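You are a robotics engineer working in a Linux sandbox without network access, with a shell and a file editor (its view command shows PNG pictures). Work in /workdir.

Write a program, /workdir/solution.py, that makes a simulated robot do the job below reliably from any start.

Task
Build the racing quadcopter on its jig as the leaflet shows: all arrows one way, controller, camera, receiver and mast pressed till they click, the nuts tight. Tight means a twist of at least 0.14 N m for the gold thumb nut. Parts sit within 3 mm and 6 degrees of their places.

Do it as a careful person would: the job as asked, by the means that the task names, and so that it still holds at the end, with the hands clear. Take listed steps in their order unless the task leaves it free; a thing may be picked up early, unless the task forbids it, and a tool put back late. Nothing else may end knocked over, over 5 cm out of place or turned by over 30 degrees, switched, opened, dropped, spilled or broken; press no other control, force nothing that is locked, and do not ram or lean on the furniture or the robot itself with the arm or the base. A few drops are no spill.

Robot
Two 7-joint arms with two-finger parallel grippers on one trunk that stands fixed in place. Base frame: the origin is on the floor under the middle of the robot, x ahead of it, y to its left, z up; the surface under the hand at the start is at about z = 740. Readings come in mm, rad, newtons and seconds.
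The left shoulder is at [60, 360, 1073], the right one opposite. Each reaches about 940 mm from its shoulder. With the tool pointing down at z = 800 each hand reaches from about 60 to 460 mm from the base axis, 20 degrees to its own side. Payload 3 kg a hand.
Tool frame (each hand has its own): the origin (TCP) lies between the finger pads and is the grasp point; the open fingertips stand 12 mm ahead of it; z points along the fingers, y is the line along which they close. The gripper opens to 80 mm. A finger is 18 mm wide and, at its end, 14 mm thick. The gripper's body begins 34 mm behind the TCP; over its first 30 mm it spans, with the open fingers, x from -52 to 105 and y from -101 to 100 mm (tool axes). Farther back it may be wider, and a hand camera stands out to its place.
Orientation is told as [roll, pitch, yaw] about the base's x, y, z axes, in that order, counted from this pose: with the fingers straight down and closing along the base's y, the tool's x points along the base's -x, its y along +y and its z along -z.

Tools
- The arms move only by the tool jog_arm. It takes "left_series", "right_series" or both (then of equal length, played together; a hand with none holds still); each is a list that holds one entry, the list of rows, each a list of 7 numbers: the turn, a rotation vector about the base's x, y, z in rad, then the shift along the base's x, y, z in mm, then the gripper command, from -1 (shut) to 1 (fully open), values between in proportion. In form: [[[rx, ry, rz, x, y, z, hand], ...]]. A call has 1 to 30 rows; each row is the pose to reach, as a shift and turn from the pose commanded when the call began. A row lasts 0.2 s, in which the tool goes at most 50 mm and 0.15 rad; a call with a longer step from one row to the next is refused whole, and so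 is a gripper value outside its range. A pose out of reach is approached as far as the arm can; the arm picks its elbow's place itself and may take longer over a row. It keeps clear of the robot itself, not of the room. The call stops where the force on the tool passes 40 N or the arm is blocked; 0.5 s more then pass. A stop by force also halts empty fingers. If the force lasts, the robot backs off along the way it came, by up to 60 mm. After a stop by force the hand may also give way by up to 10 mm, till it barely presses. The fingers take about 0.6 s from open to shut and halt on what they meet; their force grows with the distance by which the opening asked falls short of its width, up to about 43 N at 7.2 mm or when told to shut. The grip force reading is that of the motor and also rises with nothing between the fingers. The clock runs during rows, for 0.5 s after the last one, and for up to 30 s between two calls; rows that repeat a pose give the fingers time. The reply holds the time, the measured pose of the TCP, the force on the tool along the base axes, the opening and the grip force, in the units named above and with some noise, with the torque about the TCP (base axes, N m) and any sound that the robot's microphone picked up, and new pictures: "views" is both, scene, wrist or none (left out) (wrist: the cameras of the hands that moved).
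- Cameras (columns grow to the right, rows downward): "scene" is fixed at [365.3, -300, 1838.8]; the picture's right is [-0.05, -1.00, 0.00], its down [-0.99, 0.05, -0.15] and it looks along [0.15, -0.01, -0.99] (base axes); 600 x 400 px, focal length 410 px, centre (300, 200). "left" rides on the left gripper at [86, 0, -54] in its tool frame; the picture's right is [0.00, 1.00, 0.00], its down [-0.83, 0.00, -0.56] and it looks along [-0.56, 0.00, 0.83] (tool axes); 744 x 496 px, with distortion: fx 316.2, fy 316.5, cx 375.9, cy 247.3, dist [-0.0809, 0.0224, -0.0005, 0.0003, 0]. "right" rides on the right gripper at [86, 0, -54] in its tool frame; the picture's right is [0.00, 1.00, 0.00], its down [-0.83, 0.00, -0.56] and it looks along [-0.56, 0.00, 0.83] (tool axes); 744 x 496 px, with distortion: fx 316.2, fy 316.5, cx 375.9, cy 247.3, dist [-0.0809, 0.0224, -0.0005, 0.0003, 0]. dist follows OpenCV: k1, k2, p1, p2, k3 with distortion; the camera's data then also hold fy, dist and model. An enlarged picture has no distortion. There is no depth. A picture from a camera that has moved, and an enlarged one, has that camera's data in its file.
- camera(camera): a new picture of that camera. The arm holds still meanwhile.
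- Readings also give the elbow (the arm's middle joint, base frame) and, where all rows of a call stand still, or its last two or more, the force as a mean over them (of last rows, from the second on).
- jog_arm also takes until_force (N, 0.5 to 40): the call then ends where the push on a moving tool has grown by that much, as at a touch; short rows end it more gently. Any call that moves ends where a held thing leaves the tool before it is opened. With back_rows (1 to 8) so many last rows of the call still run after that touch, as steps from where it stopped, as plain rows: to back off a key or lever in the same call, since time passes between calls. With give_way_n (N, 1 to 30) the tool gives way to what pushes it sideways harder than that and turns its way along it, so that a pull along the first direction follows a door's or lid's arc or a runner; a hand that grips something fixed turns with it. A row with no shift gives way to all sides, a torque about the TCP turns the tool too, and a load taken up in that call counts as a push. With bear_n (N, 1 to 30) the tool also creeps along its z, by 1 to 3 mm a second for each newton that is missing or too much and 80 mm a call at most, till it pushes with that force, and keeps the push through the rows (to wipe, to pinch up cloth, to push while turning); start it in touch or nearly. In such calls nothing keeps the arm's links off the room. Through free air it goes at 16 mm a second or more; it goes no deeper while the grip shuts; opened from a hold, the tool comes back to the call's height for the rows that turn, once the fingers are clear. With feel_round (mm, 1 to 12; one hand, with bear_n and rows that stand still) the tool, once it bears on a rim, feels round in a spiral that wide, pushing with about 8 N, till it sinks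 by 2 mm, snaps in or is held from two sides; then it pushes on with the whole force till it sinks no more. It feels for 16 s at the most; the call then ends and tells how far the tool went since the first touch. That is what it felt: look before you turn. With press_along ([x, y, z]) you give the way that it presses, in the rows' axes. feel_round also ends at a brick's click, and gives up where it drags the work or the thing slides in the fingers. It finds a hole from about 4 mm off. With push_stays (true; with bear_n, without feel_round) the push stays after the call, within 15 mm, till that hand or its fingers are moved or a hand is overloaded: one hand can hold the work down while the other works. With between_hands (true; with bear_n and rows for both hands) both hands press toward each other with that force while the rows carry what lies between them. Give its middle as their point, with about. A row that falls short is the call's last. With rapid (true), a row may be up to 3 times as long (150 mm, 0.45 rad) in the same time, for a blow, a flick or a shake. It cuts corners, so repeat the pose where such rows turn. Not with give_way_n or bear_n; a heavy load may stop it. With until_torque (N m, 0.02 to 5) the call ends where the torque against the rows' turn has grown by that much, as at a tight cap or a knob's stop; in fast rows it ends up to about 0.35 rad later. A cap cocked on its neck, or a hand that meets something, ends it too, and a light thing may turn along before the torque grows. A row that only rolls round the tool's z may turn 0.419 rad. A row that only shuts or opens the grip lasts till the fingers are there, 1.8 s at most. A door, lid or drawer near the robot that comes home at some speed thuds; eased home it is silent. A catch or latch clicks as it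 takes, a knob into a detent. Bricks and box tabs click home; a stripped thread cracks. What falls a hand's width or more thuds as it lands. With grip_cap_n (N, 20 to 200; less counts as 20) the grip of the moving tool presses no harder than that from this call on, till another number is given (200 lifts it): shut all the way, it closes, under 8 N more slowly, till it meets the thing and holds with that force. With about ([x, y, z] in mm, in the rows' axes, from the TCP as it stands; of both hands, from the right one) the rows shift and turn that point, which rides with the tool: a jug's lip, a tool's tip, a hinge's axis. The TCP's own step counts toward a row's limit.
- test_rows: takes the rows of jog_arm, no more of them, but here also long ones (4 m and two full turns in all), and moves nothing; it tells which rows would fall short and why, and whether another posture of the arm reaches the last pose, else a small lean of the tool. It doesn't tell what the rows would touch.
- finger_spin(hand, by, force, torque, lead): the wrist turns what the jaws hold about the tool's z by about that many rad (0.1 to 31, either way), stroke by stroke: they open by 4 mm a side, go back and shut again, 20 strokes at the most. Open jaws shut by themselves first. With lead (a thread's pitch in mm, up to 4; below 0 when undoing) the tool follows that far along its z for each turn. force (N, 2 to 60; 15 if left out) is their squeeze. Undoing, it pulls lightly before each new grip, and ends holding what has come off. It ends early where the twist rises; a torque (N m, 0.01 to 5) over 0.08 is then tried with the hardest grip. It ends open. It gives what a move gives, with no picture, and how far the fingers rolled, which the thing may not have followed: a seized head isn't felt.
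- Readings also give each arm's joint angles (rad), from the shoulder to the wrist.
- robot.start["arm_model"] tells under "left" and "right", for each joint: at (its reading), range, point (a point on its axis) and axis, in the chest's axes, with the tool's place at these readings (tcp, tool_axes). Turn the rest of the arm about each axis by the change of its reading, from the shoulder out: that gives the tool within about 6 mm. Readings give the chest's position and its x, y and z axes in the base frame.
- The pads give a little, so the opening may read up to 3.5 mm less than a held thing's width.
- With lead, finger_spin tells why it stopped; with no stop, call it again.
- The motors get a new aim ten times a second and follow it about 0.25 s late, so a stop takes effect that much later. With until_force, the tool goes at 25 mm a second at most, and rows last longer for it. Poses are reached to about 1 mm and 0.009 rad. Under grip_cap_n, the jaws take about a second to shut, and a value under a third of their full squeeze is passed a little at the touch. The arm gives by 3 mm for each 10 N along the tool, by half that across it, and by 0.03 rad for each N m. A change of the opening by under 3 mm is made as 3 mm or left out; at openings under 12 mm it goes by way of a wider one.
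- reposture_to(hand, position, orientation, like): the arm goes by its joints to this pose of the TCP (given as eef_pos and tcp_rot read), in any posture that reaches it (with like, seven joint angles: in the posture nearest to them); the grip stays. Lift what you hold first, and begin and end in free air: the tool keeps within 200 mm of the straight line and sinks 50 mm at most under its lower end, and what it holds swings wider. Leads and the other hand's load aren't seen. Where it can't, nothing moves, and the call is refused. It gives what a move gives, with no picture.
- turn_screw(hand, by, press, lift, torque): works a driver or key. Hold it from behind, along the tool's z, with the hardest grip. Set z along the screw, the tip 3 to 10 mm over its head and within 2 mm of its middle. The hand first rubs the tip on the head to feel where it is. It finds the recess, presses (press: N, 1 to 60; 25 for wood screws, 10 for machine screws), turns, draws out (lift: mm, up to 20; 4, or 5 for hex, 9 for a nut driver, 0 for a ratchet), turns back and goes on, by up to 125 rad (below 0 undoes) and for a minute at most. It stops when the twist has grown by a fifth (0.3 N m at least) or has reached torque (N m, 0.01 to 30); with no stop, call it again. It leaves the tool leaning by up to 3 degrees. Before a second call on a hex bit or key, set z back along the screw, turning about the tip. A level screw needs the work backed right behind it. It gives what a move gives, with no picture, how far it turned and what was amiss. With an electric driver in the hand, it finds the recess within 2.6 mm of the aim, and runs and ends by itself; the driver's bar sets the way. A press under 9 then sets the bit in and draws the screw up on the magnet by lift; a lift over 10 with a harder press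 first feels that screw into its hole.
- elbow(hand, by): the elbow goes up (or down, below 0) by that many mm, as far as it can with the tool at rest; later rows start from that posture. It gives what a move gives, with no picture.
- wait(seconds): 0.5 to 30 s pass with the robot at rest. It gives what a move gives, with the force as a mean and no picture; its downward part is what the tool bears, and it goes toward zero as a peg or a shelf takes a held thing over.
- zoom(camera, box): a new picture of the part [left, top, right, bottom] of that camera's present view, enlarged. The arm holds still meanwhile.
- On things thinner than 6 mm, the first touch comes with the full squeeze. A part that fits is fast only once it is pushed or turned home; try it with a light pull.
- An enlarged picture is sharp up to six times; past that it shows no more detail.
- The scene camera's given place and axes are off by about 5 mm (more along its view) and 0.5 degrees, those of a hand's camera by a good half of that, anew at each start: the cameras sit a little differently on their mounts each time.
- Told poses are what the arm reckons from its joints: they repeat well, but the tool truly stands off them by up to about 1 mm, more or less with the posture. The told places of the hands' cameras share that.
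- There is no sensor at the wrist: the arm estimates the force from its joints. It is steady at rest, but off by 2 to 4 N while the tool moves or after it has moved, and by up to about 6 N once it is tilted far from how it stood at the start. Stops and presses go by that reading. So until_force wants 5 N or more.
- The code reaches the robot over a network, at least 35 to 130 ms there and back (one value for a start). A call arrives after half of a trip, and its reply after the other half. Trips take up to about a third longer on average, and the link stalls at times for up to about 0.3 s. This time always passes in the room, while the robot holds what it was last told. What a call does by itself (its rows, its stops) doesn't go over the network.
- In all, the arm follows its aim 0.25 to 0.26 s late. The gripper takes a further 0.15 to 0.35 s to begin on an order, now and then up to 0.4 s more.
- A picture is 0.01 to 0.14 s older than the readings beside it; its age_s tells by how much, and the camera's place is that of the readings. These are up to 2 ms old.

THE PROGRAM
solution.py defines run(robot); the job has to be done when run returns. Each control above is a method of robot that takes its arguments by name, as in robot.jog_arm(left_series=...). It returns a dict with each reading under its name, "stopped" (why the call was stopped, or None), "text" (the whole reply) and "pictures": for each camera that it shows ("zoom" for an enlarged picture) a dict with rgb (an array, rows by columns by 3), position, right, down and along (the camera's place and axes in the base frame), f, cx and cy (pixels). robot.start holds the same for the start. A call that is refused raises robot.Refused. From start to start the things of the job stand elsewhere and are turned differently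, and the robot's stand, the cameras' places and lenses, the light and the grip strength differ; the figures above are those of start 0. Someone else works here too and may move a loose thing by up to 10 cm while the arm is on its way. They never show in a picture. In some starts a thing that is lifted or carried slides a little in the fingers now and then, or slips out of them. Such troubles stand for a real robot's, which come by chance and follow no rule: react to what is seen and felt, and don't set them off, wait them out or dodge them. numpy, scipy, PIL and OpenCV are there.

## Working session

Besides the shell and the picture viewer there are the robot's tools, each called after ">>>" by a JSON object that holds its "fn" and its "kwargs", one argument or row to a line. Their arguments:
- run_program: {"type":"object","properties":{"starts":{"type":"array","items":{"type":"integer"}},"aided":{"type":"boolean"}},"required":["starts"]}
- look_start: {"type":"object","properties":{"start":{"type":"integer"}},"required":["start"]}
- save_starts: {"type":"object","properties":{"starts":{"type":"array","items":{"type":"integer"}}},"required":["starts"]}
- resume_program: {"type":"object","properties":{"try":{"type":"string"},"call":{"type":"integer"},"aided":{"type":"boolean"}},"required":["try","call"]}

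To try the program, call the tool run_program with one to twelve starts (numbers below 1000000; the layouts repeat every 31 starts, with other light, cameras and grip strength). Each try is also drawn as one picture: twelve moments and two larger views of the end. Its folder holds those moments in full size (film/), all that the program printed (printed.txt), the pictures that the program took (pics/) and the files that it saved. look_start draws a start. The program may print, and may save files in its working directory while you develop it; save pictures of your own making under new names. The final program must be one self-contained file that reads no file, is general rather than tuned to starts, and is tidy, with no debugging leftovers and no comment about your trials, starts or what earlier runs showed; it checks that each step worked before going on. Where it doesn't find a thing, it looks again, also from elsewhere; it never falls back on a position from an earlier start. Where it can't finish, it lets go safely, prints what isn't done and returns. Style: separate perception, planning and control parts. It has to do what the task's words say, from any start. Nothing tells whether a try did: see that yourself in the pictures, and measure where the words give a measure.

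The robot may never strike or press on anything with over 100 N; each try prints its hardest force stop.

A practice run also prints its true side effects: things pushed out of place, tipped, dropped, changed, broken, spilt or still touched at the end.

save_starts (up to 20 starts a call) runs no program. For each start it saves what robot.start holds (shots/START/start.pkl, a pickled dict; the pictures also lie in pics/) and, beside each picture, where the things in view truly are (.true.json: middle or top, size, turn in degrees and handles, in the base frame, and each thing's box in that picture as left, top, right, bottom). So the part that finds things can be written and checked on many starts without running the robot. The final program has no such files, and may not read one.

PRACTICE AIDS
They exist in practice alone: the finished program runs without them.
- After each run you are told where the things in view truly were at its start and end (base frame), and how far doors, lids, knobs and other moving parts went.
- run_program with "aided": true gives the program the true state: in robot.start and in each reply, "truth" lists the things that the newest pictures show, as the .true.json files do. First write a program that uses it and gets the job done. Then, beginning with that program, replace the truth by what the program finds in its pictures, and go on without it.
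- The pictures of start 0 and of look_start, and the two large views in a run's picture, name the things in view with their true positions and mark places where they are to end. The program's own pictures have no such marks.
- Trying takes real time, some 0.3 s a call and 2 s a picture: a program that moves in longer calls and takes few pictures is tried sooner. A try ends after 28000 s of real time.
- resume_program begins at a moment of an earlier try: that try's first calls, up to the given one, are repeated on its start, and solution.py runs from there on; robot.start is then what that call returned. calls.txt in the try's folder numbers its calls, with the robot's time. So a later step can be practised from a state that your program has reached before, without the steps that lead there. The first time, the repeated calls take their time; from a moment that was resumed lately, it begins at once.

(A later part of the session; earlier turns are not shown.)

View /workdir/tmp/o2.png

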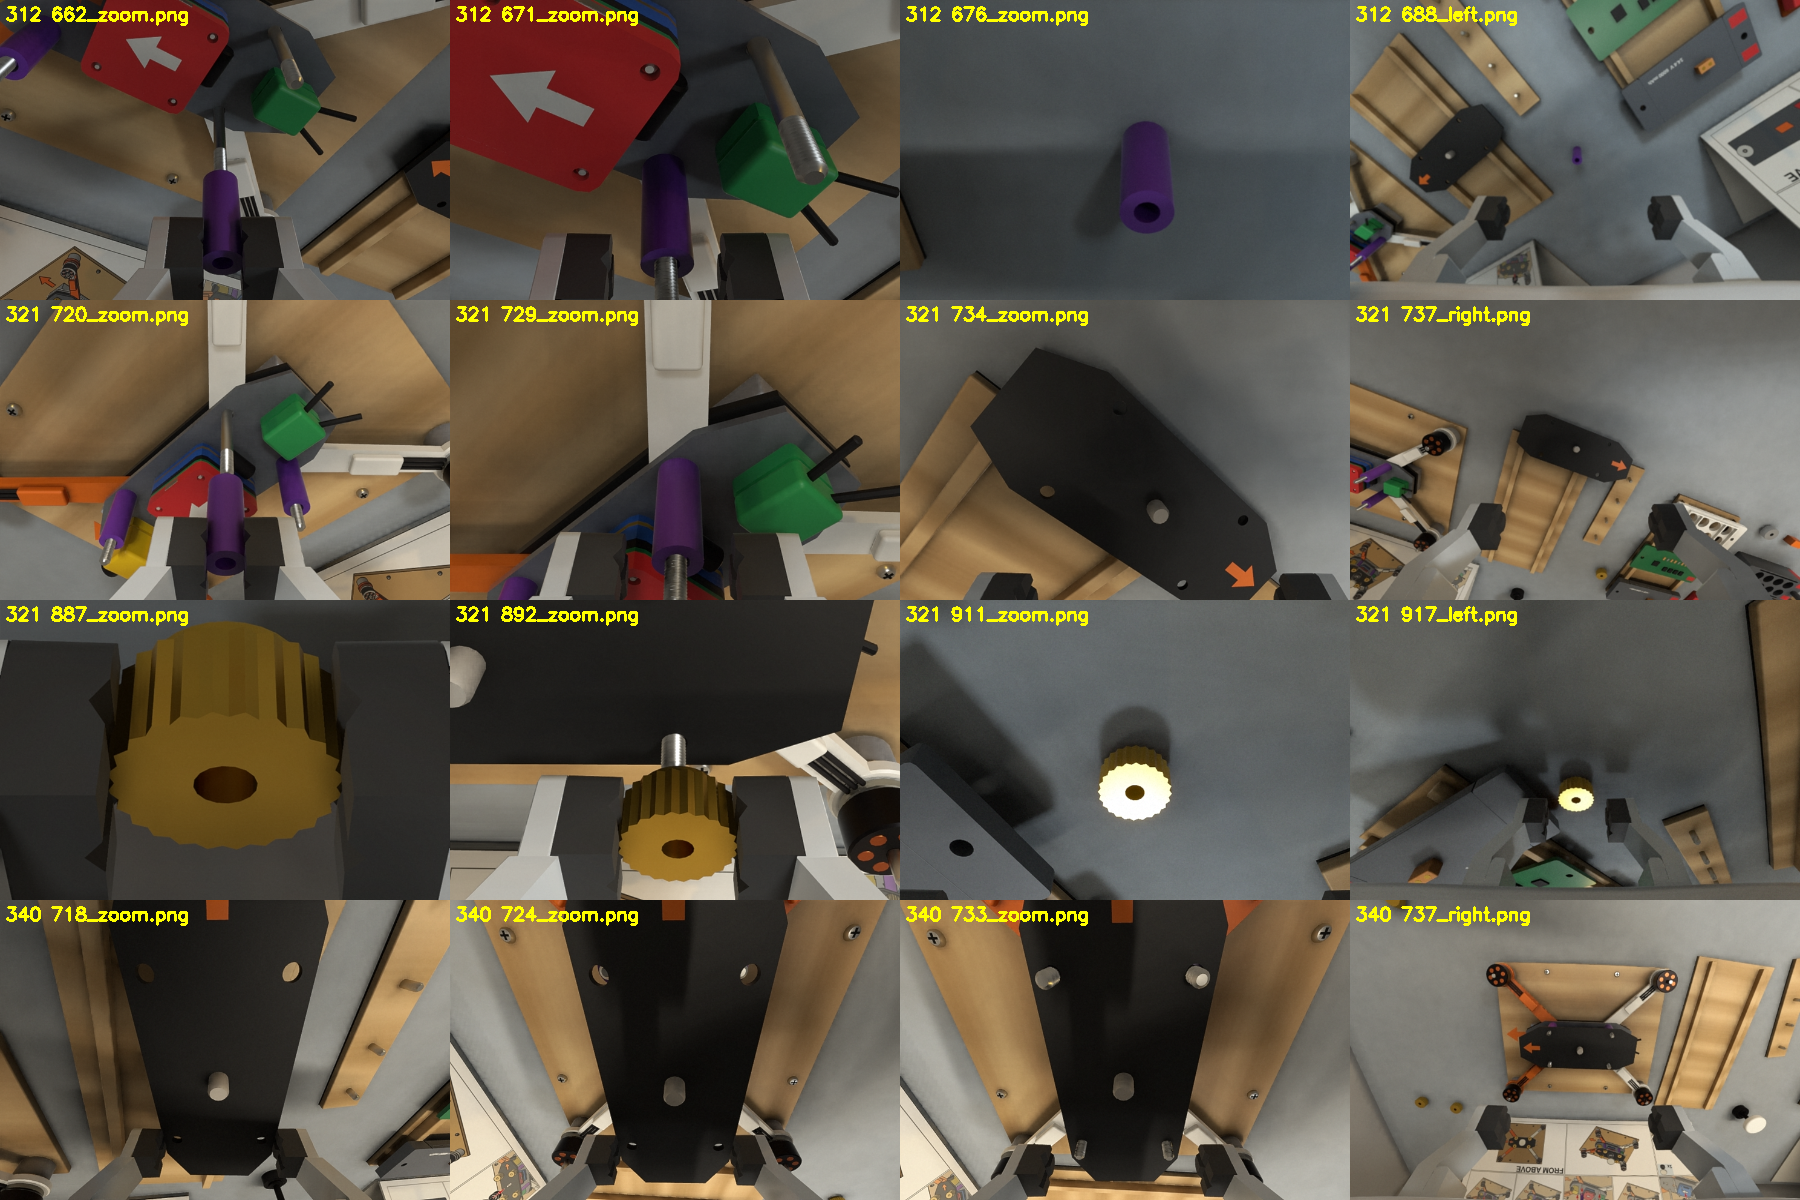

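View /workdir/tmp/o.png

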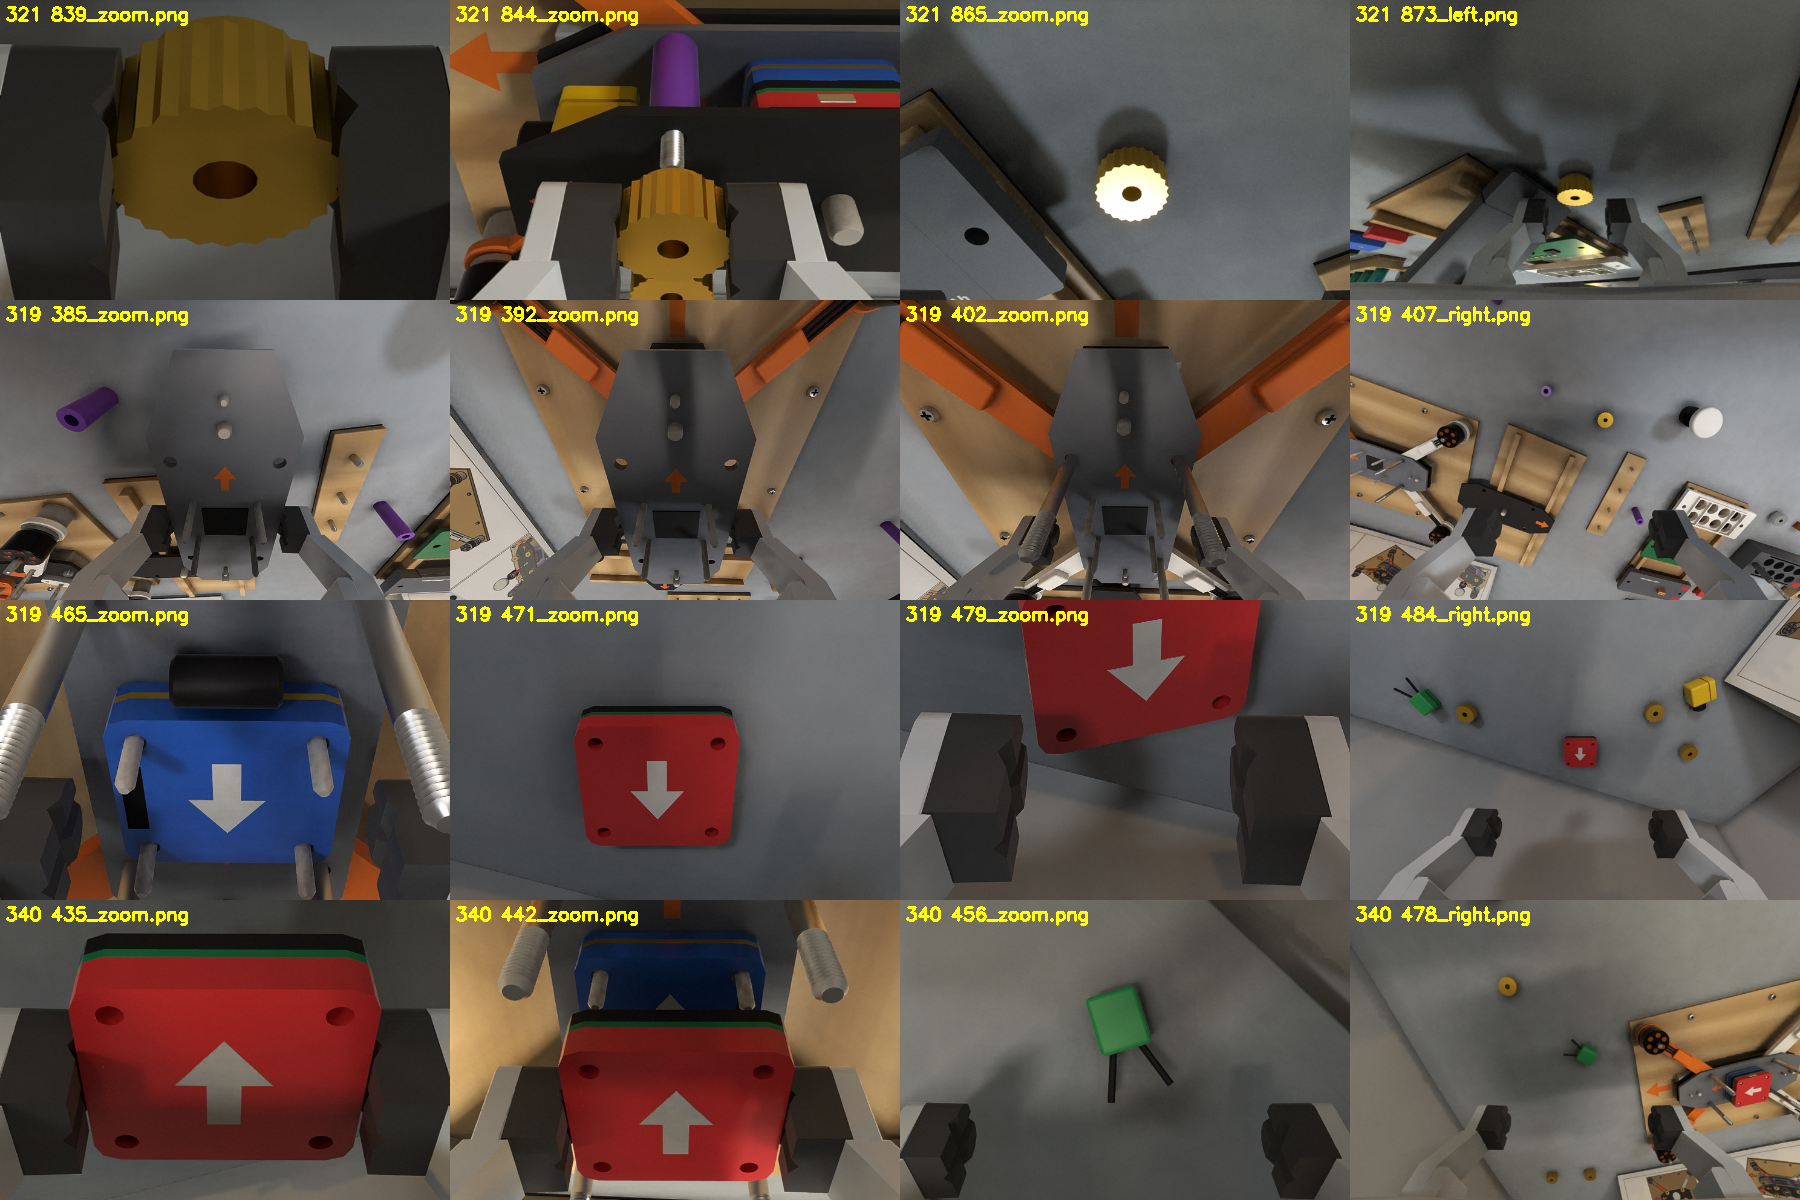

